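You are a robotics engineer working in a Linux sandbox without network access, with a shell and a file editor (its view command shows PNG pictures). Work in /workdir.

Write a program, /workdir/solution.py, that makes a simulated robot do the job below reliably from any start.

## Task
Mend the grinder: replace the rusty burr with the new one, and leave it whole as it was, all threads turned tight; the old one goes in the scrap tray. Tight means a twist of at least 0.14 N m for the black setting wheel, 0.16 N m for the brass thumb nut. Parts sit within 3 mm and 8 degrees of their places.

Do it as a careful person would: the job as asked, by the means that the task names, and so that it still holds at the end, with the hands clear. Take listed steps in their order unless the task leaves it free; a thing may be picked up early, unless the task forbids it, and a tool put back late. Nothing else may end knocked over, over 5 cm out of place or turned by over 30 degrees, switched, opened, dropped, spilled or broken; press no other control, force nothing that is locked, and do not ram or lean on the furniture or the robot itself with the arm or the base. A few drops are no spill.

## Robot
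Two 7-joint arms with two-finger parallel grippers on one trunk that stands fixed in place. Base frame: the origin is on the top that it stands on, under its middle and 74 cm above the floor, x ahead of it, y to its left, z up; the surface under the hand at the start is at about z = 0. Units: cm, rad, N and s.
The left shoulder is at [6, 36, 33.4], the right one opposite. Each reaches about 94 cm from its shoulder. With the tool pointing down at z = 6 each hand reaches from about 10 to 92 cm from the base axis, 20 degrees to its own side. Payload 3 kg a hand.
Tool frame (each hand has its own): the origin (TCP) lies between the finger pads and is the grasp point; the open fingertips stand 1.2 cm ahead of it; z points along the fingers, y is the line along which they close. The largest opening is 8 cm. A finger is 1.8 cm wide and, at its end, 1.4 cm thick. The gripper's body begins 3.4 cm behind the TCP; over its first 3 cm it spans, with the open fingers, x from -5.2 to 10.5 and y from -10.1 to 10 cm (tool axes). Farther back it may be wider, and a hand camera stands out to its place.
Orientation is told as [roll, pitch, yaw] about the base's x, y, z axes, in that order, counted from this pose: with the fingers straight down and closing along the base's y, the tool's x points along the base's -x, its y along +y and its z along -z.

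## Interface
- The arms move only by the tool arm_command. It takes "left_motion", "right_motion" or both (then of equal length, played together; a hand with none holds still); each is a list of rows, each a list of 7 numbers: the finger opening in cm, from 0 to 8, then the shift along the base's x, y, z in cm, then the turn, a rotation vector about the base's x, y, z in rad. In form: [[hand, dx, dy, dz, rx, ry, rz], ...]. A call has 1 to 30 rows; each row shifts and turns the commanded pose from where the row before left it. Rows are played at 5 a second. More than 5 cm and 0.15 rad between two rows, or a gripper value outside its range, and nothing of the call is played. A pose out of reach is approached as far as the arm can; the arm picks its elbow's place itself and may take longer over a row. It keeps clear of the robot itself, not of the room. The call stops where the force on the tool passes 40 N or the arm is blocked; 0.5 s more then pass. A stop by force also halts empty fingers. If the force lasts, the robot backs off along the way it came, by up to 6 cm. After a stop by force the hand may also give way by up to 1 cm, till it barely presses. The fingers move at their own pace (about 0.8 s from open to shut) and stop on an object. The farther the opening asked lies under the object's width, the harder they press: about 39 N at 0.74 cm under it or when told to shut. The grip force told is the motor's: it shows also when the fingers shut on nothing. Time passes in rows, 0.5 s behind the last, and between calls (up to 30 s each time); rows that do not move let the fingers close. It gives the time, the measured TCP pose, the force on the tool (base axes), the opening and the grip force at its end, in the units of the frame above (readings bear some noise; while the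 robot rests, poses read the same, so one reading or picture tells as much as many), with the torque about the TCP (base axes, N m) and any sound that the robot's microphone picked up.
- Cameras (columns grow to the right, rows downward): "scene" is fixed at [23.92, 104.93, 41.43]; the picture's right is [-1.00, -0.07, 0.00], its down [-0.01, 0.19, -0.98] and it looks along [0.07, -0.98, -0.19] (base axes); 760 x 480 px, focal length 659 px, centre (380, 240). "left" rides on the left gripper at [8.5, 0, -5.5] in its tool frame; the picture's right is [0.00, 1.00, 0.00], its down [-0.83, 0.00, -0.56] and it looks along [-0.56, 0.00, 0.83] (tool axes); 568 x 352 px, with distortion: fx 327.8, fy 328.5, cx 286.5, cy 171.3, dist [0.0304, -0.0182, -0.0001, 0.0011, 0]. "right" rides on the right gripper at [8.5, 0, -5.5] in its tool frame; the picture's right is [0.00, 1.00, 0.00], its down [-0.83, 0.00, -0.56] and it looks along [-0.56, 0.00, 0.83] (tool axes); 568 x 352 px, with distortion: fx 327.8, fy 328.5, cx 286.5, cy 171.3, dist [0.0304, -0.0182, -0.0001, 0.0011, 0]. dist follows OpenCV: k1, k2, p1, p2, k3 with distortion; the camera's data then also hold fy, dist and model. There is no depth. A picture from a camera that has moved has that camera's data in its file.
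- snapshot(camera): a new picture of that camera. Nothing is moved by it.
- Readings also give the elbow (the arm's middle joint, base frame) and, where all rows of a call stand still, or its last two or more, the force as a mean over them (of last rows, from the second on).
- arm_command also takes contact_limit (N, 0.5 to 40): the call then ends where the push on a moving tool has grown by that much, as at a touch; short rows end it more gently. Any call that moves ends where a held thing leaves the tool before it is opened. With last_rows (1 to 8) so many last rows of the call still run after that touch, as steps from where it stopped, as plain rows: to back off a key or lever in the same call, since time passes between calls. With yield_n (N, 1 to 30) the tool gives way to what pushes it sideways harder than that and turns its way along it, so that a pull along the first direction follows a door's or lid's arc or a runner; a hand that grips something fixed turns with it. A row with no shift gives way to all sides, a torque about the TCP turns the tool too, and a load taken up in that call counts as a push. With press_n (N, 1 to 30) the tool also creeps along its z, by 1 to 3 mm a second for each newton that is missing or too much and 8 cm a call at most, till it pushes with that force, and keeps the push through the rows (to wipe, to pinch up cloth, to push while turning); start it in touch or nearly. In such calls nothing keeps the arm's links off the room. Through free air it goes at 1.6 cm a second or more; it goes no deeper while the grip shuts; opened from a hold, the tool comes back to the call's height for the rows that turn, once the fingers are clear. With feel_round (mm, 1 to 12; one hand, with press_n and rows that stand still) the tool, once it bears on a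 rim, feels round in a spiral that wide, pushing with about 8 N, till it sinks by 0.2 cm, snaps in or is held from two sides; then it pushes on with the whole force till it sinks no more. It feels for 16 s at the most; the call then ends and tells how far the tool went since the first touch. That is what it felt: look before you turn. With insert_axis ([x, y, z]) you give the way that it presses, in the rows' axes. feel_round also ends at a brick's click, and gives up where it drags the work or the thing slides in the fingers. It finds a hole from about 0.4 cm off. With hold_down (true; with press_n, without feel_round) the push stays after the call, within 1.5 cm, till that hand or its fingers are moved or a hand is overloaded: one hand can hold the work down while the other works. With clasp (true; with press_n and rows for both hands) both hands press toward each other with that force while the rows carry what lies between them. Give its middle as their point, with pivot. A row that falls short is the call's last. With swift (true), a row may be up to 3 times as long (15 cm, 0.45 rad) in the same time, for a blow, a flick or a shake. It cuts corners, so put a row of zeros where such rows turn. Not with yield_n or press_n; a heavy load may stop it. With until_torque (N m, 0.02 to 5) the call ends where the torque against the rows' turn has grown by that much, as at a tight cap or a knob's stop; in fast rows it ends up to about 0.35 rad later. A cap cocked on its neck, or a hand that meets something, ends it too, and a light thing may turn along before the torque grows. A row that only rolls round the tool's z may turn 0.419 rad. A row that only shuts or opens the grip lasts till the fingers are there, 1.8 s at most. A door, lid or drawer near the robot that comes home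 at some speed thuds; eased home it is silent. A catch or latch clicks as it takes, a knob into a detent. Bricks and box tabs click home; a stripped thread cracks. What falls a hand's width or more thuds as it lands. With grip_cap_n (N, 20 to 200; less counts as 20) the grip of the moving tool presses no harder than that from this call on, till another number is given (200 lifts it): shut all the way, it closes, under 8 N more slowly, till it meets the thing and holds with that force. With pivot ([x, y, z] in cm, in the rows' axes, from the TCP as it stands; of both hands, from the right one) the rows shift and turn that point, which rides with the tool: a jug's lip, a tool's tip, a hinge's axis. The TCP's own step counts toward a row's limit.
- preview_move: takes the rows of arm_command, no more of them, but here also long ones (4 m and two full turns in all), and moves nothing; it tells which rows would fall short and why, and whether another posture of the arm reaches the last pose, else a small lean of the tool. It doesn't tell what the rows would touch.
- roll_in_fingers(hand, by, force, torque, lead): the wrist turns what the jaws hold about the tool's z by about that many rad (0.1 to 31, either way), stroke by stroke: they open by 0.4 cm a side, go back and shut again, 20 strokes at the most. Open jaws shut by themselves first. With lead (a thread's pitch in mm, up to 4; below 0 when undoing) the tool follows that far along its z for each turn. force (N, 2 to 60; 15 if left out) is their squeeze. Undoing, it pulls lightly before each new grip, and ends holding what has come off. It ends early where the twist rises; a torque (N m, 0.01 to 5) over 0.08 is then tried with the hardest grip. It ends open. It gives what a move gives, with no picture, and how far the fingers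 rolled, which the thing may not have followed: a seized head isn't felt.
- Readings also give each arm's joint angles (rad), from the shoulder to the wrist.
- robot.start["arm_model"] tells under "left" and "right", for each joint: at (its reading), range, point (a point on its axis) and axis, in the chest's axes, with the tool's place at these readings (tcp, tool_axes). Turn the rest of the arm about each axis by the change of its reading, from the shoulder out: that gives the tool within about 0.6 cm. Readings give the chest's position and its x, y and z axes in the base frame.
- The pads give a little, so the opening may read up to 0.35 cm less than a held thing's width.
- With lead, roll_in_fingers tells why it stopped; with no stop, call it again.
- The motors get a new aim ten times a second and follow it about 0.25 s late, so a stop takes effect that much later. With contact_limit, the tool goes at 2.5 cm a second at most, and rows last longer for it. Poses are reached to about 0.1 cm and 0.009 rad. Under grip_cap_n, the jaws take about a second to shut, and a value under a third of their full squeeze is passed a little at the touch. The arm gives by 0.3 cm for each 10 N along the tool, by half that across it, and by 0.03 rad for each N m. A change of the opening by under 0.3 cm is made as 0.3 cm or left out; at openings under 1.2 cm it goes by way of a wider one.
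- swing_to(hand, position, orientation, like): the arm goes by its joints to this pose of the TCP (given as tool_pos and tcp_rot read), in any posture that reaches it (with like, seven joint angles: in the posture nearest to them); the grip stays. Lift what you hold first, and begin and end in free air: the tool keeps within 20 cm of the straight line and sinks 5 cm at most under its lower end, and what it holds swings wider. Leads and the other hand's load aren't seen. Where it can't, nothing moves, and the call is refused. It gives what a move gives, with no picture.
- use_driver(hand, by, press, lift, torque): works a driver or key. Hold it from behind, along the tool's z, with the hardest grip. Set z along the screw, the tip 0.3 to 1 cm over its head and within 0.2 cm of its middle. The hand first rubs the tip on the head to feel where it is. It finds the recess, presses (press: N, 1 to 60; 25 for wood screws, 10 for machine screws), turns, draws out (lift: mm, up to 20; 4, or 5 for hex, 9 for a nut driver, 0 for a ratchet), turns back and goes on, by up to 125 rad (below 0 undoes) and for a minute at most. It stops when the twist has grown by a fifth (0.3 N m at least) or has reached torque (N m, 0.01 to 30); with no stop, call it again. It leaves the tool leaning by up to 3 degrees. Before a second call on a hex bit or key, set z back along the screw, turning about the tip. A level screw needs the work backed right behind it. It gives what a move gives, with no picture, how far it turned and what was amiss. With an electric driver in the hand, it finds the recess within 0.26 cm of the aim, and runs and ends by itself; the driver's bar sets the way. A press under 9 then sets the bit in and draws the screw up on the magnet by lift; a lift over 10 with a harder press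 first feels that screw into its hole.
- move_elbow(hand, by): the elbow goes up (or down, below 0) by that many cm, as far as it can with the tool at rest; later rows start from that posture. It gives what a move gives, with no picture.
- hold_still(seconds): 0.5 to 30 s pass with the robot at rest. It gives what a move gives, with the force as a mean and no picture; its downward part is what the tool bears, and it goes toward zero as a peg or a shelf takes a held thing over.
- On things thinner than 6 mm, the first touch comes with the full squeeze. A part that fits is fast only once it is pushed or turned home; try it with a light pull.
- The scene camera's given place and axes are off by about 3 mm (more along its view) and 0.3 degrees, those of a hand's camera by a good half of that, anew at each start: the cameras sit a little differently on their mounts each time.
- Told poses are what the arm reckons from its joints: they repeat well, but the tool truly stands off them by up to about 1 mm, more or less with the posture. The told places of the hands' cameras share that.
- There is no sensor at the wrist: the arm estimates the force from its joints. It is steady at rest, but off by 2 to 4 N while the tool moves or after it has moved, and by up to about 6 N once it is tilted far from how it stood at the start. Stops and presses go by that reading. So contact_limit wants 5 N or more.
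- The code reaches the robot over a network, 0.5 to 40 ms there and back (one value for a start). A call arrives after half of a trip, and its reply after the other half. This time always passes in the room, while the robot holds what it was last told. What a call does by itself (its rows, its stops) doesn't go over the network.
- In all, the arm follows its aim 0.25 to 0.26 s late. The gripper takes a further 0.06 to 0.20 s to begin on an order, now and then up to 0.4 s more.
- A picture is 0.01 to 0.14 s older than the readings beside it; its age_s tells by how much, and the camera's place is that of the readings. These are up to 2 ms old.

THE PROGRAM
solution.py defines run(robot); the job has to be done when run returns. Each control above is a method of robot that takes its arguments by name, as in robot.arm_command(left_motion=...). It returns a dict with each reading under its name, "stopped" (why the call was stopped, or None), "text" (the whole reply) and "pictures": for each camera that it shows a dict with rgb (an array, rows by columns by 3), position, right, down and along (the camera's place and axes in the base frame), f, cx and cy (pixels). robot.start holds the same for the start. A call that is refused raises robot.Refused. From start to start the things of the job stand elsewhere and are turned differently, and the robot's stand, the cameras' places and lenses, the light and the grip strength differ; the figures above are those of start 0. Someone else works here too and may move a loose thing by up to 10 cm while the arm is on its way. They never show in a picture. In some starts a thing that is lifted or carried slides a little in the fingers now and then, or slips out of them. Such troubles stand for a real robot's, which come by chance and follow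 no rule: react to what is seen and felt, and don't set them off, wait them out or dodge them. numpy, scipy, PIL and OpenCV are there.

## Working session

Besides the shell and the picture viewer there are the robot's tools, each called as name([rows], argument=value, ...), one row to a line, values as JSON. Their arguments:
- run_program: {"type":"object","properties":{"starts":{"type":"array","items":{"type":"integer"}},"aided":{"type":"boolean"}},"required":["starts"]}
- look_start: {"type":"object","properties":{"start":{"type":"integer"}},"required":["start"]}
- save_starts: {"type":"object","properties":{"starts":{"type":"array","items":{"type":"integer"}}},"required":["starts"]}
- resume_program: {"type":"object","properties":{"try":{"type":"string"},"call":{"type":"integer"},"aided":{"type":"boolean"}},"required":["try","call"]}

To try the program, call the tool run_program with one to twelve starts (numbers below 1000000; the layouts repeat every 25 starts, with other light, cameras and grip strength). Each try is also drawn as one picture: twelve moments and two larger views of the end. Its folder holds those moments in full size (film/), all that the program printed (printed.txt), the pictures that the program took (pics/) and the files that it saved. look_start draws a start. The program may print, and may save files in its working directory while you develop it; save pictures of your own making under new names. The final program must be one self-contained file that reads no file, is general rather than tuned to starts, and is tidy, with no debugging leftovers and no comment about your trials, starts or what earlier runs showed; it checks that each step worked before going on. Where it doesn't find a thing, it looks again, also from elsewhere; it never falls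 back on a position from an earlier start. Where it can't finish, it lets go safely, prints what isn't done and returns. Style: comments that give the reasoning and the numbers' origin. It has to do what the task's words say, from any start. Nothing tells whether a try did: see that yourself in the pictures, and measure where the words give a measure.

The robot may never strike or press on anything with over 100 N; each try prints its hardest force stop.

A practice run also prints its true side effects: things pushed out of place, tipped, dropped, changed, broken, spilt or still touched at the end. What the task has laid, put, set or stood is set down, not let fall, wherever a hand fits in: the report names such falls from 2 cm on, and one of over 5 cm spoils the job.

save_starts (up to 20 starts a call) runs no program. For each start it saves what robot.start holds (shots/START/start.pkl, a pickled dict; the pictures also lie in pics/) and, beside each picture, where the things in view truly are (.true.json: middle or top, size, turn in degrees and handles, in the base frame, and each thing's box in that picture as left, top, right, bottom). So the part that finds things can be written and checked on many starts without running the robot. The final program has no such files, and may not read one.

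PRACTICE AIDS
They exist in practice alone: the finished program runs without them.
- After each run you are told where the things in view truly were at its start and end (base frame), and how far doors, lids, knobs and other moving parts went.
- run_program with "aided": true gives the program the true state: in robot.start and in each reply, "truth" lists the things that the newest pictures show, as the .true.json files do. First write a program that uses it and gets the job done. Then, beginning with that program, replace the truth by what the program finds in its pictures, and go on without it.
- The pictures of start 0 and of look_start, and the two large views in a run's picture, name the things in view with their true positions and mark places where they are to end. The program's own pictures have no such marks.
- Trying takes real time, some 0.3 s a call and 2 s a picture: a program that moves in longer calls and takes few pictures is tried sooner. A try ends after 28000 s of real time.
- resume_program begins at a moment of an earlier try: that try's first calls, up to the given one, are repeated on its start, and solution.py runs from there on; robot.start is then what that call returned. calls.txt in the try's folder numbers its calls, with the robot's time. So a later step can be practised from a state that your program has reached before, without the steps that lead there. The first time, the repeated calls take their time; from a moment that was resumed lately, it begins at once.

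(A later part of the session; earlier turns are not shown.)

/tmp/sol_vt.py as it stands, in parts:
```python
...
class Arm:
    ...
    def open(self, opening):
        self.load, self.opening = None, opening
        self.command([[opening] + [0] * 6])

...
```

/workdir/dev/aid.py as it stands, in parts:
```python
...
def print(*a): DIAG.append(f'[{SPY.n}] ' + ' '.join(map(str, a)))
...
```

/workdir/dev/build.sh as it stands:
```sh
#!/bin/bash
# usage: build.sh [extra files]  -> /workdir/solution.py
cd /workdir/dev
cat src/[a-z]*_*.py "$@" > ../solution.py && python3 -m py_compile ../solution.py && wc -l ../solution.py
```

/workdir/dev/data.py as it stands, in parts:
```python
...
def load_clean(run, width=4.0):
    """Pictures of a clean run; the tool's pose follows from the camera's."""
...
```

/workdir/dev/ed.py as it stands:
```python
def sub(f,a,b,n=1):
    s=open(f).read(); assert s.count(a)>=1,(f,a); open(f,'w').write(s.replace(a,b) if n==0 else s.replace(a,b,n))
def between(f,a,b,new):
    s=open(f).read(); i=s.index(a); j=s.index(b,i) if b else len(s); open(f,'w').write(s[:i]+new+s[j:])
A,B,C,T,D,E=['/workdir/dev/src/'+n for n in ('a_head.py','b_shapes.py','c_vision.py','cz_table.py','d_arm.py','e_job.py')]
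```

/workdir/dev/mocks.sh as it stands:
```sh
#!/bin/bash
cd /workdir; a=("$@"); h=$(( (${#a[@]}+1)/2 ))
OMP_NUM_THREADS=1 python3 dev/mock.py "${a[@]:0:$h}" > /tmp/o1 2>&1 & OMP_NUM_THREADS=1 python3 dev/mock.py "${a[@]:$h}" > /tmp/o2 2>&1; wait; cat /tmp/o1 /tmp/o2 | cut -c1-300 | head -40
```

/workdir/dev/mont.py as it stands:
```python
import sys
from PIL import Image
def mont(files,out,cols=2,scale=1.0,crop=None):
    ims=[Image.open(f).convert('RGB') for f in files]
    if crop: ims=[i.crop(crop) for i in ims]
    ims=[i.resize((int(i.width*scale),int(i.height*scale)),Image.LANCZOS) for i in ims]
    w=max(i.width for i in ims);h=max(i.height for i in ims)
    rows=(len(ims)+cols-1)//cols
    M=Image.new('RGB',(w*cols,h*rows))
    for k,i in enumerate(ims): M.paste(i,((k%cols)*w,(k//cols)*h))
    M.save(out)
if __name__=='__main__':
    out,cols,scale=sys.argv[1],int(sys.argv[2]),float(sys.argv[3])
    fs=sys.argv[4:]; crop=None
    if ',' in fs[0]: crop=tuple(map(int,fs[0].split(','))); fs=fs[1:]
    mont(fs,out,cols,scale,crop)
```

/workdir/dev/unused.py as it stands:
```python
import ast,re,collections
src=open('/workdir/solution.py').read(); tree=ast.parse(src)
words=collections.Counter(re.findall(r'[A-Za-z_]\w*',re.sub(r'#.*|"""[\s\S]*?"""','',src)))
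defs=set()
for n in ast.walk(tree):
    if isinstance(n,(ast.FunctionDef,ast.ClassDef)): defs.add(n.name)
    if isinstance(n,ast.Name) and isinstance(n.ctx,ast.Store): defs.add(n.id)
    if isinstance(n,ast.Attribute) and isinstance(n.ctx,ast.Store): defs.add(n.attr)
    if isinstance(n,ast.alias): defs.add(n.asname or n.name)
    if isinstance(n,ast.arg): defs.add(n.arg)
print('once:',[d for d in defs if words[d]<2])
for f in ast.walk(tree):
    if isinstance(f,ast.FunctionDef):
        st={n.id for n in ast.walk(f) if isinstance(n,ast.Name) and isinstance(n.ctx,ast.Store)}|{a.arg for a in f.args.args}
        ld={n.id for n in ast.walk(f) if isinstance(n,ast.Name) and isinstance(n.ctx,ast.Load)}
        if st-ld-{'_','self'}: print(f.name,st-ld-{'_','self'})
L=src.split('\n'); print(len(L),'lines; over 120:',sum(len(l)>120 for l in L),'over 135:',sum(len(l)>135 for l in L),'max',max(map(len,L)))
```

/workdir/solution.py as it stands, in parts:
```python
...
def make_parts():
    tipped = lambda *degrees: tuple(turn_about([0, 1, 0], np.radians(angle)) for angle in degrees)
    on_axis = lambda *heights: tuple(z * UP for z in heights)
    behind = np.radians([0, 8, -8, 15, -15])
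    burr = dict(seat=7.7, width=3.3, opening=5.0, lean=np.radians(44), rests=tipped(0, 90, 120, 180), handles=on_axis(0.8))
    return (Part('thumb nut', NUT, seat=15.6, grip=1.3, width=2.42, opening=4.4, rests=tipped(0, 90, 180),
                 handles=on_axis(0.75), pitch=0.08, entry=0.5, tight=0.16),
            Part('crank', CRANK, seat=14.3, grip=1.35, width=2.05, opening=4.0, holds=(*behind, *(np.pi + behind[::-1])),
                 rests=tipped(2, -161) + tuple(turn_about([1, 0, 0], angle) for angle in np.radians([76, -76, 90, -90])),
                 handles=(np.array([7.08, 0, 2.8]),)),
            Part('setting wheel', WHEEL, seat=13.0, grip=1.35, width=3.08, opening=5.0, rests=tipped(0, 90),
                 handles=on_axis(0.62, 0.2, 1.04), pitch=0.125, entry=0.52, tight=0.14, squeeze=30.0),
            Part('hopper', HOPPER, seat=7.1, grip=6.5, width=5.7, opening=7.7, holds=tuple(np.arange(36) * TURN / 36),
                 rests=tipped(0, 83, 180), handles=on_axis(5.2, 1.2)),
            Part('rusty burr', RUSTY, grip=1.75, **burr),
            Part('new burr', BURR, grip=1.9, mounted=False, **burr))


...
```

```bash
cd /workdir; cat > /tmp/e1.py <<'EOF'
import sys; sys.path.insert(0,'/workdir/dev')
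from ed import *
sub(B,"WHEEL, seat=13.0, grip=1.35,","WHEEL, seat=13.0, grip=1.45,")
EOF
python3 /tmp/e1.py; dev/build.sh aid.py; timeout 300 dev/mocks.sh 25 26 28 30 41 49 2>&1 | tail -8 | cut -c1-160; python3 dev/unused.py; dev/build.sh; cp solution.py /tmp/clean_052.py; rm -rf /tmp/src_052; cp -r dev/src /tmp/src_052
```

```text
2014 ../solution.py
25 rrrrrrrrrrrr WHOLE [443] DONE cpu 34 leaf 2.5 t 600 calls 443 retries 0 []
26 llllllllllll WHOLE [443] DONE cpu 33 leaf 5.7 t 605 calls 443 retries 0 []
28 llllllllllll WHOLE [441] DONE cpu 35 leaf 2.2 t 582 calls 441 retries 0 []
30 rrrrrrlrrrrr WHOLE [461] DONE cpu 35 leaf 4.7 t 622 calls 461 retries 0 []
41 llllllrlllll WHOLE [464] DONE cpu 37 leaf 2.3 t 630 calls 464 retries 0 []
49 llllllllllll WHOLE [560] DONE cpu 32 leaf 3.2 t 697 calls 560 retries 0 []
once: ['__getattr__']
run {'SPY'}
2015 lines; over 120: 51 over 135: 10 max 272
1940 ../solution.py
```

run_program(starts=[148,149,150,151,152,153,154,155,156,157,158,159])

```text
start 148: the program ran to its end; ended at 686 s after 507 calls; force stops 0; side effects: none; picture: runs/052_start148/film.png
truly, at the start (base frame, cm): grinder body middle [19.4, -9.3, 8.3], turned -28.0 degrees; new burr middle [13.4, 4.2, 1.9], turned -71.0 degrees; brass hopper middle [19.4, -9.3, 10.0], turned -28.0 degrees; crank middle [22.7, -11.0, 16.3], turned -28.0 degrees; black setting wheel middle [19.4, -9.3, 13.7], turned -28.0 degrees; brass thumb nut middle [19.4, -9.3, 16.4], turned -28.0 degrees; scrap top [52.9, -27.0, 0.4], turned -51.0 degrees; coffee maker brew button middle [59.0, 27.2, 37.2], slid to -0.0 (shut 0.0, open 0.3); spice grinder leaflet middle [52.6, 3.1, 13.3], turned -37.0 degrees; coffee maker water tank middle [66.3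, 24.2, 27.7], turned -135.0 degrees; coffee maker power button middle [63.3, 31.5, 37.2], slid to -0.0 (shut 0.0, open 0.3); capsule coffee maker middle [59.4, 31.1, 28.5], turned -135.0 degrees; coffee maker lid middle [54.3, 36.2, 39.9], turned to -0.0 degrees (shut 0.0, open 85.0); capsule coffee maker socket switch middle [81.7, 17.8, 30.9], turned to 9.0 degrees (shut -9.0, open 9.0); capsule coffee maker cord middle [78.0, 20.0, 18.9]; capsule coffee maker plug middle [83.0, 20.2, 27.5], turned -135.0 degrees
truly, at the end (base frame, cm): grinder body middle [19.4, -9.3, 8.3], turned -29.0 degrees; new burr middle [19.5, -9.3, 9.0], turned -71.0 degrees; brass hopper middle [19.5, -9.3, 10.0], turned -28.0 degrees; crank middle [22.6, -11.0, 16.3], turned -29.0 degrees; black setting wheel middle [19.4, -9.3, 13.7], turned 142.0 degrees; brass thumb nut middle [19.4, -9.3, 16.4], turned -73.0 degrees; rusty burr middle [52.8, -26.9, 1.7], turned 127.0 degrees; scrap top [52.9, -27.0, 0.4], turned -51.0 degrees; spares board middle [12.3, 6.7, 0.5], turned -63.0 degrees; spice grinder leaflet middle [52.6, 3.1, 13.3], turned -37.0 degrees
truly, parts that move: coffee maker brew button slides from 0 (shut) to 3 (open) mm: -0 at the start, -0 to -0 on the way, -0 at the end; coffee maker power button slides from 0 (shut) to 3 (open) mm: -0 at the start, -0 to -0 on the way, -0 at the end; coffee maker lid turns from 0 (shut) to 85 (open) degrees: -0 at the start, -0 to -0 on the way, -0 at the end; capsule coffee maker socket switch turns from -9 (shut) to 9 (open) degrees: 9 at the start, 9 to 9 on the way, 9 at the end
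The setting wheel is tight, at 0.28 N m.
The thumb nut is tight, at 0.42 N m.
The grinder is mended.

start 149: the program ran to its end; ended at 921 s after 764 calls; force stops 0; side effects: none; picture: runs/052_start149/film.png
truly, at the start (base frame, cm): grinder body middle [18.9, -23.8, 8.3], turned -47.0 degrees; new burr middle [17.3, 6.5, 1.9], turned 90.0 degrees; brass hopper middle [18.9, -23.8, 10.0], turned -47.0 degrees; crank middle [21.4, -26.4, 16.3], turned -47.0 degrees; black setting wheel middle [18.9, -23.8, 13.7], turned -47.0 degrees; brass thumb nut middle [18.9, -23.8, 16.4], turned -47.0 degrees; scrap top [51.6, -32.7, 0.4], turned -44.0 degrees; coffee maker brew button middle [59.0, 20.1, 37.2], slid to -0.0 (shut 0.0, open 0.3); spice grinder leaflet middle [55.2, -7.1, 13.3], turned -51.0 degrees; coffee maker water tank middle [66.3, 17.1, 27.7], turned -135.0 degrees; coffee maker power button middle [63.3, 24.4, 37.2], slid to -0.0 (shut 0.0, open 0.3); capsule coffee maker middle [59.4, 24.0, 28.5], turned -135.0 degrees; coffee maker lid middle [54.3, 29.1, 39.9], turned to -0.0 degrees (shut 0.0, open 85.0); capsule coffee maker cord middle [78.0, 12.9, 18.9]
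truly, at the end (base frame, cm): grinder body middle [19.0, -23.8, 8.3], turned -47.0 degrees; new burr middle [19.0, -23.7, 9.0], turned 150.0 degrees; brass hopper middle [19.0, -23.8, 10.0], turned -47.0 degrees; crank middle [21.5, -26.4, 16.3], turned -46.0 degrees; black setting wheel middle [19.0, -23.8, 13.7], turned 67.0 degrees; brass thumb nut middle [19.0, -23.8, 16.4], turned 67.0 degrees; rusty burr middle [51.4, -32.9, 1.7], turned 91.0 degrees; scrap top [51.7, -32.7, 0.4], turned -44.0 degrees; spice grinder leaflet middle [55.2, -7.1, 13.3], turned -51.0 degrees; scrap tray middle [51.7, -32.7, 1.1], turned -44.0 degrees; spares board middle [15.5, 4.3, 0.5], turned -18.0 degrees
truly, parts that move: coffee maker brew button slides from 0 (shut) to 3 (open) mm: -0 at the start, -0 to -0 on the way, -0 at the end; coffee maker power button slides from 0 (shut) to 3 (open) mm: -0 at the start, -0 to -0 on the way, -0 at the end; coffee maker lid turns from 0 (shut) to 85 (open) degrees: -0 at the start, -0 to -0 on the way, -0 at the end
Trying again: the hopper is not where it was.
The setting wheel is tight, at 0.54 N m.
The thumb nut is tight, at 0.45 N m.
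The thumb nut is tight, at 0.39 N m.
The thumb nut is tight, at 0.36 N m.
The grinder is mended.

start 150: the program ran to its end; ended at 787 s after 614 calls; force stops 0; side effects: none; picture: runs/052_start150/film.png
truly, at the start (base frame, cm): grinder body middle [27.8, 21.3, 8.3], turned -150.0 degrees; new burr middle [52.1, 23.2, 1.9], turned -162.0 degrees; brass hopper middle [27.8, 21.3, 10.0], turned -150.0 degrees; crank middle [24.7, 19.5, 16.3], turned -150.0 degrees; black setting wheel middle [27.8, 21.3, 13.7], turned -150.0 degrees; brass thumb nut middle [27.8, 21.3, 16.4], turned -150.0 degrees; coffee maker brew button middle [69.7, -16.6, 37.2], slid to -0.0 (shut 0.0, open 0.3); spice grinder leaflet middle [56.0, 0.4, 13.3], turned -130.0 degrees; coffee maker lid middle [78.6, -11.9, 39.9], turned to -0.0 degrees (shut 0.0, open 85.0); capsule coffee maker middle [73.5, -16.9, 28.5], turned 135.0 degrees; coffee maker water tank middle [66.6, -23.9, 27.7], turned 135.0 degrees; spares board middle [51.2, 25.5, 0.5], turned -144.0 degrees
truly, at the end (base frame, cm): grinder body middle [27.9, 21.3, 8.3], turned -150.0 degrees; new burr middle [27.9, 21.4, 9.0], turned 2.0 degrees; brass hopper middle [27.9, 21.4, 10.0], turned -151.0 degrees; crank middle [24.7, 19.4, 16.3], turned -149.0 degrees; black setting wheel middle [27.9, 21.3, 13.7], turned -19.0 degrees; brass thumb nut middle [27.9, 21.3, 16.4], turned 127.0 degrees; rusty burr middle [17.6, -8.8, 1.7], turned -149.0 degrees; scrap top [18.2, -8.4, 0.4], turned -134.0 degrees; spares board middle [51.2, 25.5, 0.5], turned -144.0 degrees; spice grinder leaflet middle [56.0, 0.4, 13.3], turned -130.0 degrees; scrap tray middle [18.2, -8.4, 1.1], turned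 -134.0 degrees
truly, parts that move: coffee maker brew button slides from 0 (shut) to 3 (open) mm: -0 at the start, -0 to -0 on the way, -0 at the end; coffee maker lid turns from 0 (shut) to 85 (open) degrees: -0 at the start, -0 to -0 on the way, -0 at the end; capsule coffee maker socket switch turns from -9 (shut) to 9 (open) degrees: 9 at the start, 9 to 9 on the way, 9 at the end
Trying again: the new burr has slid in the fingers.
The setting wheel is tight, at 0.40 N m.
The thumb nut is tight, at 0.31 N m.
The thumb nut is tight, at 0.28 N m.
The thumb nut is tight, at 0.28 N m.
The grinder is mended.

start 151: the program ran to its end; ended at 677 s after 512 calls; force stops 0; side effects: none; picture: runs/052_start151/film.png
truly, at the start (base frame, cm): grinder body middle [27.5, -7.2, 8.3], turned -39.0 degrees; new burr middle [11.5, 5.5, 1.9], turned -62.0 degrees; brass hopper middle [27.5, -7.2, 10.0], turned -39.0 degrees; crank middle [30.4, -9.5, 16.3], turned -39.0 degrees; black setting wheel middle [27.5, -7.2, 13.7], turned -39.0 degrees; brass thumb nut middle [27.5, -7.2, 16.4], turned -39.0 degrees; scrap top [53.4, -27.3, 0.4], turned -39.0 degrees; coffee maker water tank middle [66.3, 24.2, 27.7], turned -135.0 degrees; spice grinder leaflet middle [51.6, 3.9, 13.3], turned -42.0 degrees; coffee maker power button middle [63.3, 31.5, 37.2], slid to -0.0 (shut 0.0, open 0.3); capsule coffee maker middle [59.4, 31.1, 28.5], turned -135.0 degrees; coffee maker lid middle [54.4, 36.2, 39.9], turned to -0.0 degrees (shut 0.0, open 85.0); capsule coffee maker cord middle [78.0, 20.0, 18.9]; capsule coffee maker plug middle [83.0, 20.2, 27.5], turned -135.0 degrees; scrap tray middle [53.4, -27.3, 1.1], turned -39.0 degrees
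truly, at the end (base frame, cm): grinder body middle [27.5, -7.2, 8.3], turned -40.0 degrees; new burr middle [27.5, -7.1, 9.0], turned -62.0 degrees; brass hopper middle [27.5, -7.2, 10.0], turned -39.0 degrees; crank middle [30.2, -9.5, 16.3], turned -41.0 degrees; black setting wheel middle [27.5, -7.2, 13.7], turned -168.0 degrees; brass thumb nut middle [27.5, -7.2, 16.4], turned 156.0 degrees; rusty burr middle [53.5, -26.7, 1.7], turned -84.0 degrees; scrap top [53.4, -27.3, 0.4], turned -39.0 degrees; spice grinder leaflet middle [51.6, 3.9, 13.3], turned -42.0 degrees; spares board middle [11.5, 5.5, 0.5], turned -62.0 degrees; coffee maker brew button middle [59.0, 27.2, 37.2], slid to -0.0 (shut 0.0, open 0.3); scrap tray middle [53.4, -27.3, 1.1], turned -39.0 degrees
truly, parts that move: coffee maker power button slides from 0 (shut) to 3 (open) mm: -0 at the start, -0 to -0 on the way, -0 at the end; coffee maker lid turns from 0 (shut) to 85 (open) degrees: -0 at the start, -0 to -0 on the way, -0 at the end; coffee maker brew button slides from 0 (shut) to 3 (open) mm: -0 at the start, -0 to -0 on the way, -0 at the end
Trying again: the setting wheel has slid in the fingers.
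The setting wheel is tight, at 0.26 N m.
The thumb nut is tight, at 0.36 N m.
The grinder is mended.

start 152: the program ran to its end; ended at 643 s after 486 calls; force stops 0; side effects: none; picture: runs/052_start152/film.png
truly, at the start (base frame, cm): grinder body middle [29.0, -6.2, 8.3], turned -48.0 degrees; new burr middle [14.1, 4.2, 1.9], turned 8.0 degrees; brass hopper middle [29.0, -6.2, 10.0], turned -48.0 degrees; crank middle [31.4, -8.9, 16.3], turned -48.0 degrees; black setting wheel middle [29.0, -6.2, 13.7], turned -48.0 degrees; brass thumb nut middle [29.0, -6.2, 16.4], turned -48.0 degrees; scrap top [53.0, -26.3, 0.4], turned -16.0 degrees; coffee maker brew button middle [59.0, 27.2, 37.2], slid to -0.0 (shut 0.0, open 0.3); coffee maker power button middle [63.3, 31.5, 37.2], slid to -0.0 (shut 0.0, open 0.3); coffee maker lid middle [54.4, 36.2, 39.9], turned to -0.0 degrees (shut 0.0, open 85.0); coffee maker water tank middle [66.3, 24.2, 27.7], turned -135.0 degrees; capsule coffee maker middle [59.4, 31.1, 28.5], turned -135.0 degrees; spice grinder leaflet middle [54.1, 2.2, 13.3], turned -50.0 degrees; capsule coffee maker plug middle [83.0, 20.2, 27.5], turned -135.0 degrees; capsule coffee maker cord middle [78.0, 20.0, 18.9]; scrap tray middle [53.0, -26.3, 1.1], turned -16.0 degrees
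truly, at the end (base frame, cm): grinder body middle [28.9, -6.2, 8.3], turned -48.0 degrees; new burr middle [28.9, -6.2, 9.0], turned -36.0 degrees; brass hopper middle [28.9, -6.2, 10.0], turned -48.0 degrees; crank middle [31.3, -9.0, 16.3], turned -49.0 degrees; black setting wheel middle [28.9, -6.2, 13.7], turned -155.0 degrees; brass thumb nut middle [28.9, -6.2, 16.4], turned -50.0 degrees; rusty burr middle [53.4, -26.2, 1.7], turned 133.0 degrees; scrap top [53.0, -26.3, 0.4], turned -16.0 degrees; spares board middle [13.7, 7.7, 0.5], turned -46.0 degrees; spice grinder leaflet middle [54.1, 2.2, 13.3], turned -50.0 degrees; coffee maker brew button middle [59.0, 27.2, 37.2], slid to -0.0 (shut 0.0, open 0.3); scrap tray middle [53.0, -26.3, 1.1], turned -16.0 degrees
truly, parts that move: coffee maker brew button slides from 0 (shut) to 3 (open) mm: -0 at the start, -0 to -0 on the way, -0 at the end; coffee maker power button slides from 0 (shut) to 3 (open) mm: -0 at the start, -0 to -0 on the way, -0 at the end; coffee maker lid turns from 0 (shut) to 85 (open) degrees: -0 at the start, -0 to -0 on the way, -0 at the end
The setting wheel is tight, at 0.34 N m.
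The thumb nut is tight, at 0.32 N m.
The grinder is mended.

start 153: the program ran to its end; ended at 633 s after 494 calls; force stops 0; side effects: none; picture: runs/052_start153/film.png
truly, at the start (base frame, cm): grinder body middle [25.0, -4.4, 8.3], turned -97.0 degrees; new burr middle [9.8, 8.4, 1.9], turned -47.0 degrees; brass hopper middle [25.0, -4.4, 10.0], turned -97.0 degrees; crank middle [24.5, -8.1, 16.3], turned -97.0 degrees; black setting wheel middle [25.0, -4.4, 13.7], turned -97.0 degrees; brass thumb nut middle [25.0, -4.4, 16.4], turned -97.0 degrees; scrap top [52.8, -26.1, 0.4], turned -43.0 degrees; coffee maker brew button middle [59.0, 27.2, 37.2], slid to -0.0 (shut 0.0, open 0.3); coffee maker water tank middle [66.3, 24.2, 27.7], turned -135.0 degrees; coffee maker power button middle [63.3, 31.5, 37.2], slid to -0.0 (shut 0.0, open 0.3); capsule coffee maker middle [59.4, 31.1, 28.5], turned -135.0 degrees; coffee maker lid middle [54.4, 36.2, 39.9], turned to -0.0 degrees (shut 0.0, open 85.0); spice grinder leaflet middle [53.8, 1.3, 13.3], turned -40.0 degrees; capsule coffee maker cord middle [78.0, 20.0, 18.9]; scrap tray middle [52.8, -26.1, 1.1], turned -43.0 degrees
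truly, at the end (base frame, cm): grinder body middle [25.0, -4.4, 8.3], turned -97.0 degrees; new burr middle [25.0, -4.4, 9.0], turned -46.0 degrees; brass hopper middle [25.0, -4.5, 10.0], turned -97.0 degrees; crank middle [24.5, -8.0, 16.3], turned -99.0 degrees; black setting wheel middle [25.0, -4.4, 13.7], turned 152.0 degrees; brass thumb nut middle [25.0, -4.4, 16.4], turned -14.0 degrees; rusty burr middle [52.7, -25.9, 1.7], turned 166.0 degrees; scrap top [52.8, -26.1, 0.4], turned -43.0 degrees; spares board middle [12.6, 9.8, 0.5], turned -23.0 degrees; spice grinder leaflet middle [53.8, 1.3, 13.3], turned -40.0 degrees; coffee maker brew button middle [59.0, 27.2, 37.2], slid to -0.0 (shut 0.0, open 0.3)
truly, parts that move: coffee maker brew button slides from 0 (shut) to 3 (open) mm: -0 at the start, -0 to -0 on the way, -0 at the end; coffee maker power button slides from 0 (shut) to 3 (open) mm: -0 at the start, -0 to -0 on the way, -0 at the end; coffee maker lid turns from 0 (shut) to 85 (open) degrees: -0 at the start, -0 to -0 on the way, -0 at the end
The setting wheel is tight, at 0.40 N m.
The thumb nut is tight, at 0.25 N m.
The grinder is mended.

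start 154: the program ran to its end; ended at 821 s after 579 calls; force stops 0; side effects: none; picture: runs/052_start154/film.png
truly, at the start (base frame, cm): grinder body middle [20.9, -10.7, 8.3], turned -76.0 degrees; new burr middle [16.6, 7.0, 1.9], turned -99.0 degrees; brass hopper middle [20.9, -10.7, 10.0], turned -76.0 degrees; crank middle [21.8, -14.2, 16.3], turned -76.0 degrees; black setting wheel middle [20.9, -10.7, 13.7], turned -76.0 degrees; brass thumb nut middle [20.9, -10.7, 16.4], turned -76.0 degrees; scrap top [52.5, -27.0, 0.4], turned -58.0 degrees; coffee maker brew button middle [59.0, 27.2, 37.2], slid to -0.0 (shut 0.0, open 0.3); coffee maker water tank middle [66.3, 24.2, 27.7], turned -135.0 degrees; spice grinder leaflet middle [53.5, 3.5, 13.3], turned -43.0 degrees; coffee maker lid middle [54.4, 36.2, 39.9], turned to -0.0 degrees (shut 0.0, open 85.0); capsule coffee maker middle [59.4, 31.1, 28.5], turned -135.0 degrees; scrap tray middle [52.5, -27.0, 1.1], turned -58.0 degrees; capsule coffee maker socket switch middle [81.7, 17.8, 30.9], turned to 9.0 degrees (shut -9.0, open 9.0); capsule coffee maker plug middle [83.0, 20.2, 27.5], turned -135.0 degrees
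truly, at the end (base frame, cm): grinder body middle [20.9, -10.7, 8.3], turned -76.0 degrees; new burr middle [20.8, -10.7, 9.0], turned -98.0 degrees; brass hopper middle [20.8, -10.7, 10.0], turned -75.0 degrees; crank middle [21.7, -14.2, 16.3], turned -76.0 degrees; black setting wheel middle [20.9, -10.7, 13.7], turned -15.0 degrees; brass thumb nut middle [20.9, -10.7, 16.4], turned -176.0 degrees; rusty burr middle [52.4, -26.2, 1.7], turned 77.0 degrees; spares board middle [13.7, 7.2, 0.5], turned -30.0 degrees; spice grinder leaflet middle [53.5, 3.5, 13.3], turned -43.0 degrees
truly, parts that move: coffee maker brew button slides from 0 (shut) to 3 (open) mm: -0 at the start, -0 to -0 on the way, -0 at the end; coffee maker lid turns from 0 (shut) to 85 (open) degrees: -0 at the start, -0 to -0 on the way, -0 at the end; capsule coffee maker socket switch turns from -9 (shut) to 9 (open) degrees: 9 at the start, 9 to 9 on the way, 9 at the end
Trying again: the thumb nut slipped out of the fingers.
Trying again: the thumb nut needs a fresh look.
Trying again: the thumb nut needs a fresh look.
The setting wheel is tight, at 0.27 N m.
The thumb nut is tight, at 0.36 N m.
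The grinder is mended.

start 155: the program ran to its end; ended at 682 s after 521 calls; force stops 0; side effects: none; picture: runs/052_start155/film.png
truly, at the start (base frame, cm): grinder body middle [11.9, 15.6, 8.3], turned -116.0 degrees; new burr middle [31.6, 32.9, 1.9], turned 3.0 degrees; brass hopper middle [11.9, 15.6, 10.0], turned -116.0 degrees; crank middle [10.4, 12.3, 16.3], turned -116.0 degrees; scrap top [31.9, -22.7, 0.4], turned -89.0 degrees; mild coffee capsule middle [75.6, 40.4, 18.8], turned 179.0 degrees; mild coffee capsule middle [75.7, 44.2, 18.8], turned 179.0 degrees; spice grinder leaflet middle [55.0, 3.0, 13.3], turned -89.0 degrees; dark coffee capsule middle [79.5, 40.5, 18.8], turned 180.0 degrees; capsule tray middle [79.0, 42.0, 18.3], turned 180.0 degrees; dark coffee capsule middle [79.5, 44.2, 18.8], turned 179.0 degrees; coffee maker lid middle [79.0, 22.1, 39.9], turned to -0.0 degrees (shut 0.0, open 85.0); coffee maker water tank middle [79.0, 5.2, 27.7], turned 180.0 degrees; dark coffee capsule middle [83.2, 40.4, 18.8], turned 179.0 degrees; dark coffee capsule middle [83.2, 44.2, 18.8], turned 180.0 degrees; capsule coffee maker middle [79.0, 15.0, 28.5], turned 180.0 degrees
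truly, at the end (base frame, cm): grinder body middle [12.0, 15.6, 8.3], turned -116.0 degrees; new burr middle [11.9, 15.7, 9.0], turned 33.0 degrees; brass hopper middle [11.9, 15.6, 10.0], turned -117.0 degrees; crank middle [10.3, 12.4, 16.3], turned -117.0 degrees; black setting wheel middle [12.0, 15.6, 13.7], turned 103.0 degrees; brass thumb nut middle [12.0, 15.6, 16.4], turned -101.0 degrees; rusty burr middle [31.4, -22.7, 1.7], turned -134.0 degrees; scrap top [31.9, -22.7, 0.4], turned -89.0 degrees; spares board middle [29.4, 32.7, 0.5], turned -124.0 degrees; spice grinder leaflet middle [55.0, 3.0, 13.3], turned -89.0 degrees
truly, parts that move: coffee maker lid turns from 0 (shut) to 85 (open) degrees: -0 at the start, -0 to -0 on the way, -0 at the end
The setting wheel is tight, at 0.34 N m.
The thumb nut is tight, at 0.31 N m.
The grinder is mended.

start 156: the program ran to its end; ended at 654 s after 501 calls; force stops 0; side effects: none; picture: runs/052_start156/film.png
truly, at the start (base frame, cm): grinder body middle [22.2, -8.8, 8.3], turned -36.0 degrees; new burr middle [13.3, 7.3, 1.9], turned -34.0 degrees; brass hopper middle [22.2, -8.8, 10.0], turned -36.0 degrees; crank middle [25.2, -10.9, 16.3], turned -36.0 degrees; black setting wheel middle [22.2, -8.8, 13.7], turned -36.0 degrees; brass thumb nut middle [22.2, -8.8, 16.4], turned -36.0 degrees; scrap top [53.5, -26.8, 0.4], turned -55.0 degrees; coffee maker brew button middle [59.0, 27.2, 37.2], slid to -0.0 (shut 0.0, open 0.3); coffee maker water tank middle [66.3, 24.2, 27.7], turned -135.0 degrees; coffee maker power button middle [63.3, 31.5, 37.2], slid to -0.0 (shut 0.0, open 0.3); spice grinder leaflet middle [54.2, 5.9, 13.3], turned -45.0 degrees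; capsule coffee maker middle [59.4, 31.1, 28.5], turned -135.0 degrees; capsule coffee maker cord middle [78.0, 20.0, 18.9]; capsule coffee maker plug middle [83.0, 20.2, 27.5], turned -135.0 degrees
truly, at the end (base frame, cm): grinder body middle [22.2, -8.8, 8.3], turned -36.0 degrees; new burr middle [22.2, -8.7, 9.0], turned -34.0 degrees; brass hopper middle [22.2, -8.8, 10.0], turned -35.0 degrees; crank middle [25.1, -10.9, 16.3], turned -36.0 degrees; black setting wheel middle [22.2, -8.8, 13.7], turned 117.0 degrees; brass thumb nut middle [22.2, -8.8, 16.4], turned 75.0 degrees; rusty burr middle [54.4, -27.1, 1.7], turned -130.0 degrees; scrap top [53.5, -26.8, 0.4], turned -55.0 degrees; spares board middle [13.3, 7.3, 0.5], turned -34.0 degrees; spice grinder leaflet middle [54.2, 5.9, 13.3], turned -45.0 degrees
truly, parts that move: coffee maker brew button slides from 0 (shut) to 3 (open) mm: -0 at the start, -0 to -0 on the way, -0 at the end; coffee maker power button slides from 0 (shut) to 3 (open) mm: -0 at the start, -0 to -0 on the way, -0 at the end
The setting wheel is tight, at 0.51 N m.
The thumb nut is tight, at 0.29 N m.
The grinder is mended.

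start 157: the program ran to its end; ended at 682 s after 500 calls; force stops 0; side effects: none; picture: runs/052_start157/film.png
truly, at the start (base frame, cm): grinder body middle [17.4, 15.7, 8.3], turned -103.0 degrees; new burr middle [28.5, 29.0, 1.9], turned -52.0 degrees; brass hopper middle [17.4, 15.7, 10.0], turned -103.0 degrees; crank middle [16.6, 12.1, 16.3], turned -103.0 degrees; black setting wheel middle [17.4, 15.7, 13.7], turned -103.0 degrees; brass thumb nut middle [17.4, 15.7, 16.4], turned -103.0 degrees; rusty burr middle [17.4, 15.7, 9.0], turned -103.0 degrees; scrap top [32.0, -19.0, 0.4], turned -90.0 degrees; coffee maker water tank middle [79.0, 5.2, 27.7], turned 180.0 degrees; spice grinder leaflet middle [54.8, 8.1, 13.3], turned -87.0 degrees; mild coffee capsule middle [75.6, 40.4, 18.8], turned 179.0 degrees; mild coffee capsule middle [75.7, 44.2, 18.8], turned 179.0 degrees; dark coffee capsule middle [79.5, 40.5, 18.8], turned 180.0 degrees; capsule tray middle [79.0, 42.0, 18.3], turned 180.0 degrees; dark coffee capsule middle [79.5, 44.2, 18.8], turned 179.0 degrees; capsule coffee maker middle [79.0, 15.0, 28.5], turned 180.0 degrees
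truly, at the end (base frame, cm): grinder body middle [17.4, 15.7, 8.3], turned -103.0 degrees; new burr middle [17.3, 15.7, 9.0], turned -38.0 degrees; brass hopper middle [17.3, 15.6, 10.0], turned -104.0 degrees; crank middle [16.4, 12.2, 16.3], turned -105.0 degrees; black setting wheel middle [17.4, 15.7, 13.7], turned 67.0 degrees; brass thumb nut middle [17.4, 15.7, 16.4], turned -101.0 degrees; rusty burr middle [31.8, -19.3, 1.7], turned -60.0 degrees; scrap top [32.0, -19.0, 0.4], turned -90.0 degrees; spares board middle [28.9, 31.4, 0.5], turned -86.0 degrees; spice grinder leaflet middle [54.8, 8.1, 13.3], turned -87.0 degrees; scrap tray middle [32.0, -19.0, 1.1], turned -90.0 degrees
The setting wheel is tight, at 0.37 N m.
Trying again: the crank is not where it was.
The thumb nut is tight, at 0.31 N m.
The grinder is mended.

start 158: the program ran to its end; ended at 682 s after 454 calls; force stops 0; side effects: sg scrap was pushed out of place; sg scrap was dropped, not set down; picture: runs/052_start158/film.png
truly, at the start (base frame, cm): grinder body middle [21.8, -12.5, 8.3], turned -96.0 degrees; new burr middle [12.2, 6.3, 1.9], turned -78.0 degrees; brass hopper middle [21.8, -12.5, 10.0], turned -96.0 degrees; crank middle [21.4, -16.1, 16.3], turned -96.0 degrees; black setting wheel middle [21.8, -12.5, 13.7], turned -96.0 degrees; brass thumb nut middle [21.8, -12.5, 16.4], turned -96.0 degrees; scrap top [52.8, -33.7, 0.4], turned -43.0 degrees; coffee maker brew button middle [59.0, 20.1, 37.2], slid to -0.0 (shut 0.0, open 0.3); coffee maker lid middle [54.3, 29.1, 39.9], turned to -0.0 degrees (shut 0.0, open 85.0); spice grinder leaflet middle [47.4, 0.8, 13.3], turned -48.0 degrees; coffee maker water tank middle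 [66.3, 17.1, 27.7], turned -135.0 degrees; capsule coffee maker middle [59.4, 24.0, 28.5], turned -135.0 degrees; scrap tray middle [52.8, -33.7, 1.1], turned -43.0 degrees
truly, at the end (base frame, cm): grinder body middle [21.8, -12.5, 8.3], turned -96.0 degrees; new burr middle [12.2, 6.3, 1.9], turned -78.0 degrees; brass hopper middle [24.0, -1.1, 2.9], turned -130.0 degrees; crank middle [25.7, -25.2, 1.9], turned 150.0 degrees; black setting wheel middle [38.0, -25.1, 0.6], turned 95.0 degrees; brass thumb nut middle [37.0, -18.1, 0.9], turned 38.0 degrees; spice grinder leaflet middle [47.4, 0.8, 13.3], turned -48.0 degrees; spares board middle [13.3, 4.9, 0.5], turned -55.0 degrees
truly, parts that move: coffee maker brew button slides from 0 (shut) to 3 (open) mm: -0 at the start, -0 to -0 on the way, -0 at the end; coffee maker lid turns from 0 (shut) to 85 (open) degrees: -0 at the start, -0 to -0 on the way, -0 at the end; capsule coffee maker socket switch turns from -9 (shut) to 9 (open) degrees: 9 at the start, 9 to 9 on the way, 9 at the end
Trying again: the rusty burr slipped out of the fingers.
Trying again: the rusty burr needs a fresh look.
Trying again: the rusty burr needs a fresh look.
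Trying again: the scrap tray is not where it was.
Stopped: the scrap tray is nowhere to be seen.  Not done: put the rusty burr in the tray; put on the new burr; put on the hopper; put on the setting wheel tight; put on the crank; put on the thumb nut tight; check the work.

start 159: the program ran to its end; ended at 685 s after 515 calls; force stops 0; side effects: none; picture: runs/052_start159/film.png
truly, at the start (base frame, cm): grinder body middle [21.8, -8.7, 8.3], turned -82.0 degrees; new burr middle [10.1, 11.2, 1.9], turned -115.0 degrees; brass hopper middle [21.8, -8.7, 10.0], turned -82.0 degrees; crank middle [22.4, -12.3, 16.3], turned -82.0 degrees; black setting wheel middle [21.8, -8.7, 13.7], turned -82.0 degrees; brass thumb nut middle [21.8, -8.7, 16.4], turned -82.0 degrees; scrap top [53.4, -28.4, 0.4], turned -55.0 degrees; coffee maker brew button middle [59.0, 27.2, 37.2], slid to -0.0 (shut 0.0, open 0.3); coffee maker water tank middle [66.3, 24.2, 27.7], turned -135.0 degrees; coffee maker power button middle [63.3, 31.5, 37.2], slid to -0.0 (shut 0.0, open 0.3); spice grinder leaflet middle [51.4, 4.5, 13.3], turned -47.0 degrees; capsule coffee maker middle [59.4, 31.1, 28.5], turned -135.0 degrees; capsule coffee maker cord middle [78.0, 20.0, 18.9]; coffee maker lid middle [54.4, 36.2, 39.9], turned to -0.0 degrees (shut 0.0, open 85.0); scrap tray middle [53.4, -28.4, 1.1], turned -55.0 degrees
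truly, at the end (base frame, cm): grinder body middle [21.8, -8.7, 8.3], turned -82.0 degrees; new burr middle [21.8, -8.8, 9.0], turned -115.0 degrees; brass hopper middle [21.8, -8.8, 10.0], turned -82.0 degrees; crank middle [22.3, -12.3, 16.3], turned -82.0 degrees; black setting wheel middle [21.8, -8.7, 13.7], turned 159.0 degrees; brass thumb nut middle [21.8, -8.7, 16.4], turned 20.0 degrees; rusty burr middle [53.8, -28.4, 1.7], turned 66.0 degrees; scrap top [53.4, -28.4, 0.4], turned -55.0 degrees; spares board middle [11.9, 12.8, 0.5], turned -28.0 degrees; spice grinder leaflet middle [51.4, 4.5, 13.3], turned -47.0 degrees
truly, parts that move: coffee maker brew button slides from 0 (shut) to 3 (open) mm: -0 at the start, -0 to -0 on the way, -0 at the end; coffee maker power button slides from 0 (shut) to 3 (open) mm: -0 at the start, -0 to -0 on the way, -0 at the end; coffee maker lid turns from 0 (shut) to 85 (open) degrees: -0 at the start, -0 to -0 on the way, -0 at the end
Trying again: the hopper is not where it was.
The setting wheel is tight, at 0.46 N m.
The thumb nut is tight, at 0.29 N m.
The grinder is mended.
```

```bash
cd /workdir; cat > dev/pics.py <<'EOF'
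"""python3 dev/pics.py run [first call]: the pictures of a clean run as file number:call, time, TCP, yaw and lean"""
import sys; sys.path.insert(0,'/workdir/dev')
from data import *
np.set_printoptions(precision=1,suppress=True)
run='/workdir/runs/'+sys.argv[1]; D=load_clean(run); C=[l.split() for l in open(run+'/calls.txt')]
snaps=[c for c in C if c[-1]=='snapshot']
for c,d in zip(snaps,D):
    x,y,z=d['arm']['turn'].T
    if int(c[0])>=int((sys.argv+[0])[2]): print(f"{d['n']}:{c[0]} {float(c[1]):.0f}s {d['side'][0]} {d['arm']['tcp']} y{np.arctan2(-y[0],y[1]):.2f} l{np.arctan2(x[2],-z[2]):.2f}")
EOF
python3 dev/pics.py 052_start158 170 | head -50; ls runs/052_start158/film
```

```text
200:170 253s l [ 21.8 -12.4  13.6] y-0.99 l-0.01
217:186 274s l [24.  -1.1 12.5] y-1.58 l-0.01
238:205 305s r [ 21.8 -12.5  20.8] y-0.37 l0.76
241:208 311s r [ 21.5 -12.8   9.4] y-0.37 l0.76
255:221 328s r [ 52.5 -27.5  28.7] y1.05 l0.59
259:225 334s r [ 53.3 -30.4   9.7] y-0.78 l0.59
264:229 338s r [ 48.9 -27.9  10.5] y0.26 l-0.00
271:236 349s r [ 49.5 -27.4   8.2] y0.97 l-0.39
294:257 405s r [ 42.8 -54.   28.7] y0.26 l0.58
298:261 409s r [ 37.3 -54.    9.7] y0.26 l0.59
303:265 411s r [ 32.  -55.4  10.4] y0.26 l-0.01
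311:273 421s r [ 34.1 -54.9   7.9] y1.32 l-0.50
336:297 459s r [ 45.8 -48.   28.7] y-0.26 l0.59
342:302 465s r [ 44.9 -45.    9.7] y0.53 l0.59
346:306 468s r [ 40.1 -47.8  10.4] y0.52 l-0.00
351:311 474s r [ 45.4 -49.   28.7] y-0.52 l0.59
356:316 480s r [ 47.8 -40.    9.7] y-0.26 l0.59
360:320 482s r [ 42.4 -38.6  10.4] y-0.26 l-0.00
367:326 488s r [ 44.2 -38.7   7.7] y0.82 l0.00
370:329 492s r [ 44.4 -38.8   1.7] y0.82 l0.00
381:340 501s r [ 52.  -33.8   7.1] y1.59 l0.01
390:349 513s r [ 41.9 -47.    7.7] y1.57 l0.00
398:356 522s r [ 55.5 -31.9  28.8] y0.52 l0.59
401:359 525s r [ 52.  -29.9  28.8] y1.57 l0.59
404:362 528s r [ 72.  -29.9  28.7] y1.57 l0.59
408:366 532s r [ 66.2 -24.4  28.6] y1.57 l0.29
412:370 537s r [ 37.9 -15.7  28.7] y1.57 l0.60
415:373 541s r [ 32.  -29.9  28.7] y1.57 l0.59
419:376 546s r [ 37.8 -44.   28.7] y1.57 l0.59
422:379 552s r [ 52.1 -49.9  28.7] y1.57 l0.59
425:382 558s r [ 66.2 -44.   28.6] y1.57 l0.59
428:385 567s r [15.6 -8.9 28.7] y1.57 l0.59
434:390 574s r [ 10.1 -21.6  26.2] y1.57 l0.89
437:393 581s r [ 27.5 -51.7  26.2] y0.26 l0.89
456:411 616s l [ 48.1 -32.9  28.6] y2.88 l0.59
459:414 618s l [ 49.1 -31.1  28.5] y2.36 l0.59
463:418 622s l [ 60.  -30.8  26. ] y2.88 l0.89
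467:422 627s l [ 62.2 -20.8  28.7] y-2.88 l0.59
470:425 631s l [ 34.  -20.9  28.7] y-2.88 l0.59
473:428 636s l [ 30.  -30.5  28.7] y2.09 l0.59
477:431 640s l [ 35.8 -44.6  28.7] y2.09 l0.59
481:435 645s l [ 45.8 -43.3  26.2] y2.09 l0.89
484:438 650s l [ 60.  -37.4  26.2] y2.09 l0.89
488:442 659s l [13.7 -9.5 28.6] y2.10 l0.59
497:450 676s l [ 21.8 -30.8  26.2] y0.26 l0.89
00_0s.png
01_29s.png
02_57s.png
03_94s.png
04_125s.png
05_161s.png
06_203s.png
07_253s.png
08_319s.png
09_464s.png
10_574s.png
11_682s.png
```

View /workdir/runs/052_start158/film.png

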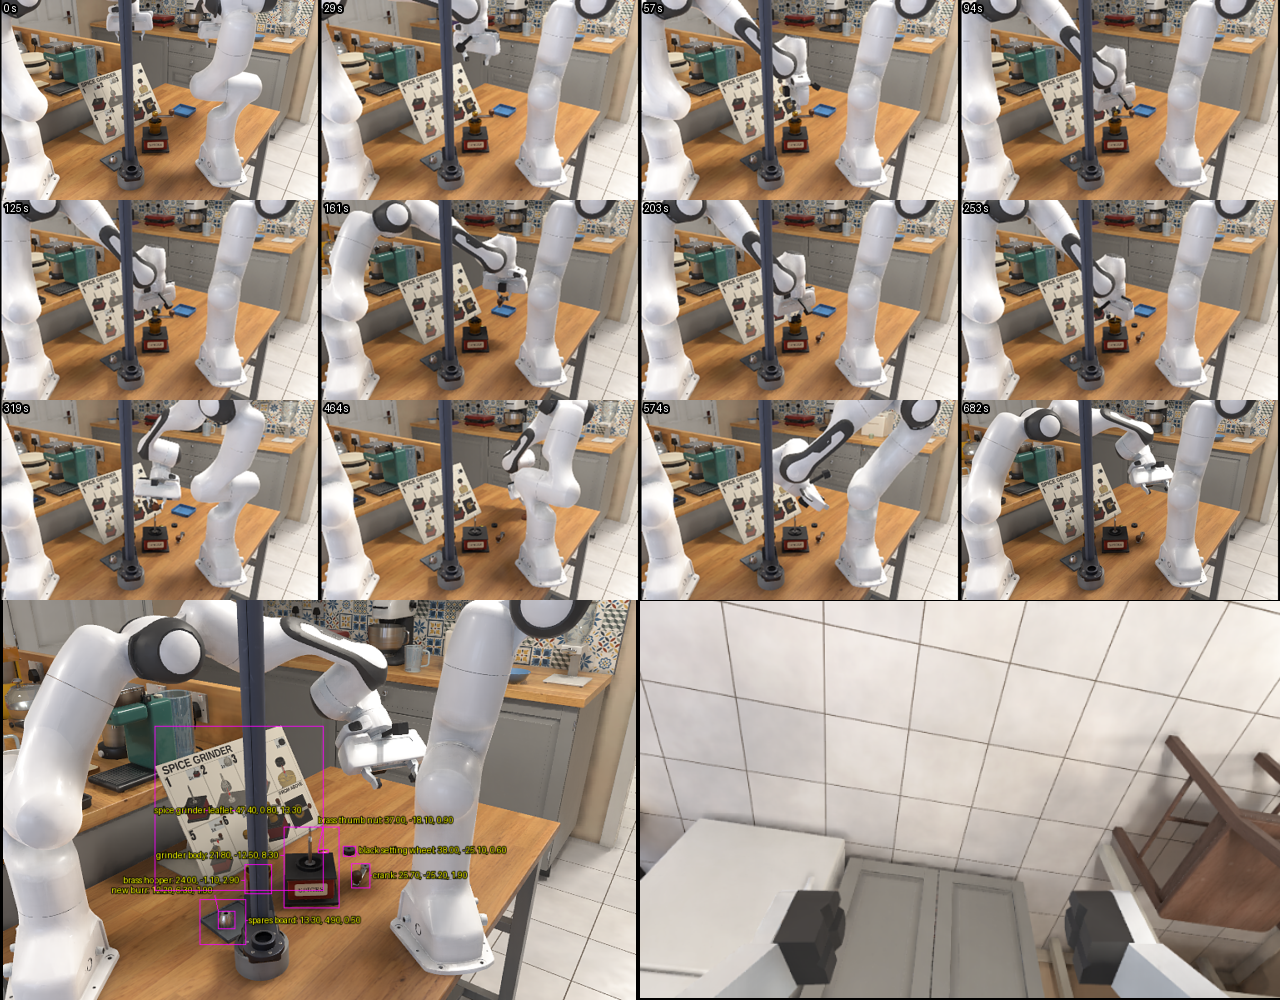

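```bash
cd /workdir; R=runs/052_start158/pics; python3 dev/mont.py v/m1.png 3 0.75 $R/255_*.png $R/259_*.png $R/264_*.png $R/271_*.png $R/294_*.png $R/298_*.png $R/311_*.png $R/336_*.png $R/351_*.png $R/356_*.png $R/370_*.png $R/381_*.png; sed -n 209,300p runs/052_start158/calls.txt | awk '{printf "%s:%s%s ", $1,$2,substr($4,1,4)}'
```

```text
209:311.7arm_ 210:312.4arm_ 211:313.1arm_ 212:314.3arm_ 213:319.2arm_ 214:319.8prev 215:322.5arm_ 216:323.7arm_ 217:324.4arm_ 218:325.0prev 219:326.1arm_ 220:328.2arm_ 221:328.3snap 222:329.6prev 223:333.0arm_ 224:334.5arm_ 225:334.5snap 226:335.1prev 227:335.8arm_ 228:338.1arm_ 229:338.1snap 230:344.0arm_ 231:344.1prev 232:345.8arm_ 233:347.9move 234:348.7arm_ 235:348.7prev 236:348.7snap 237:349.6arm_ 238:352.7arm_ 239:353.4arm_ 240:354.2arm_ 241:354.9arm_ 242:360.4arm_ 243:361.2arm_ 244:389.4prev 245:390.1arm_ 246:393.1arm_ 247:393.1prev 248:394.0arm_ 249:396.7arm_ 250:397.8arm_ 251:399.0arm_ 252:399.9arm_ 253:400.6arm_ 254:401.1prev 255:402.7arm_ 256:405.0arm_ 257:405.0snap 258:406.1prev 259:407.0arm_ 260:408.6arm_ 261:408.6snap 262:408.9prev 263:409.6arm_ 264:411.1arm_ 265:411.2snap 266:414.8arm_ 267:414.9prev 268:417.2arm_ 269:419.1move 270:419.8arm_ 271:420.8move 272:420.8prev 273:420.9snap 274:421.8arm_ 275:424.9arm_ 276:425.6arm_ 277:426.4arm_ 278:427.1arm_ 279:428.2arm_ 280:429.2arm_ 281:439.0move 282:439.1prev 283:439.8arm_ 284:444.8arm_ 285:446.0move 286:446.1prev 287:447.0arm_ 288:450.1arm_ 289:451.0arm_ 290:452.1arm_ 291:453.1arm_ 292:453.8arm_ 293:455.2move 294:455.3prev 295:456.8arm_ 296:459.0arm_ 297:459.0snap 298:460.3prev 299:462.0arm_ 300:463.7arm_ 
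```

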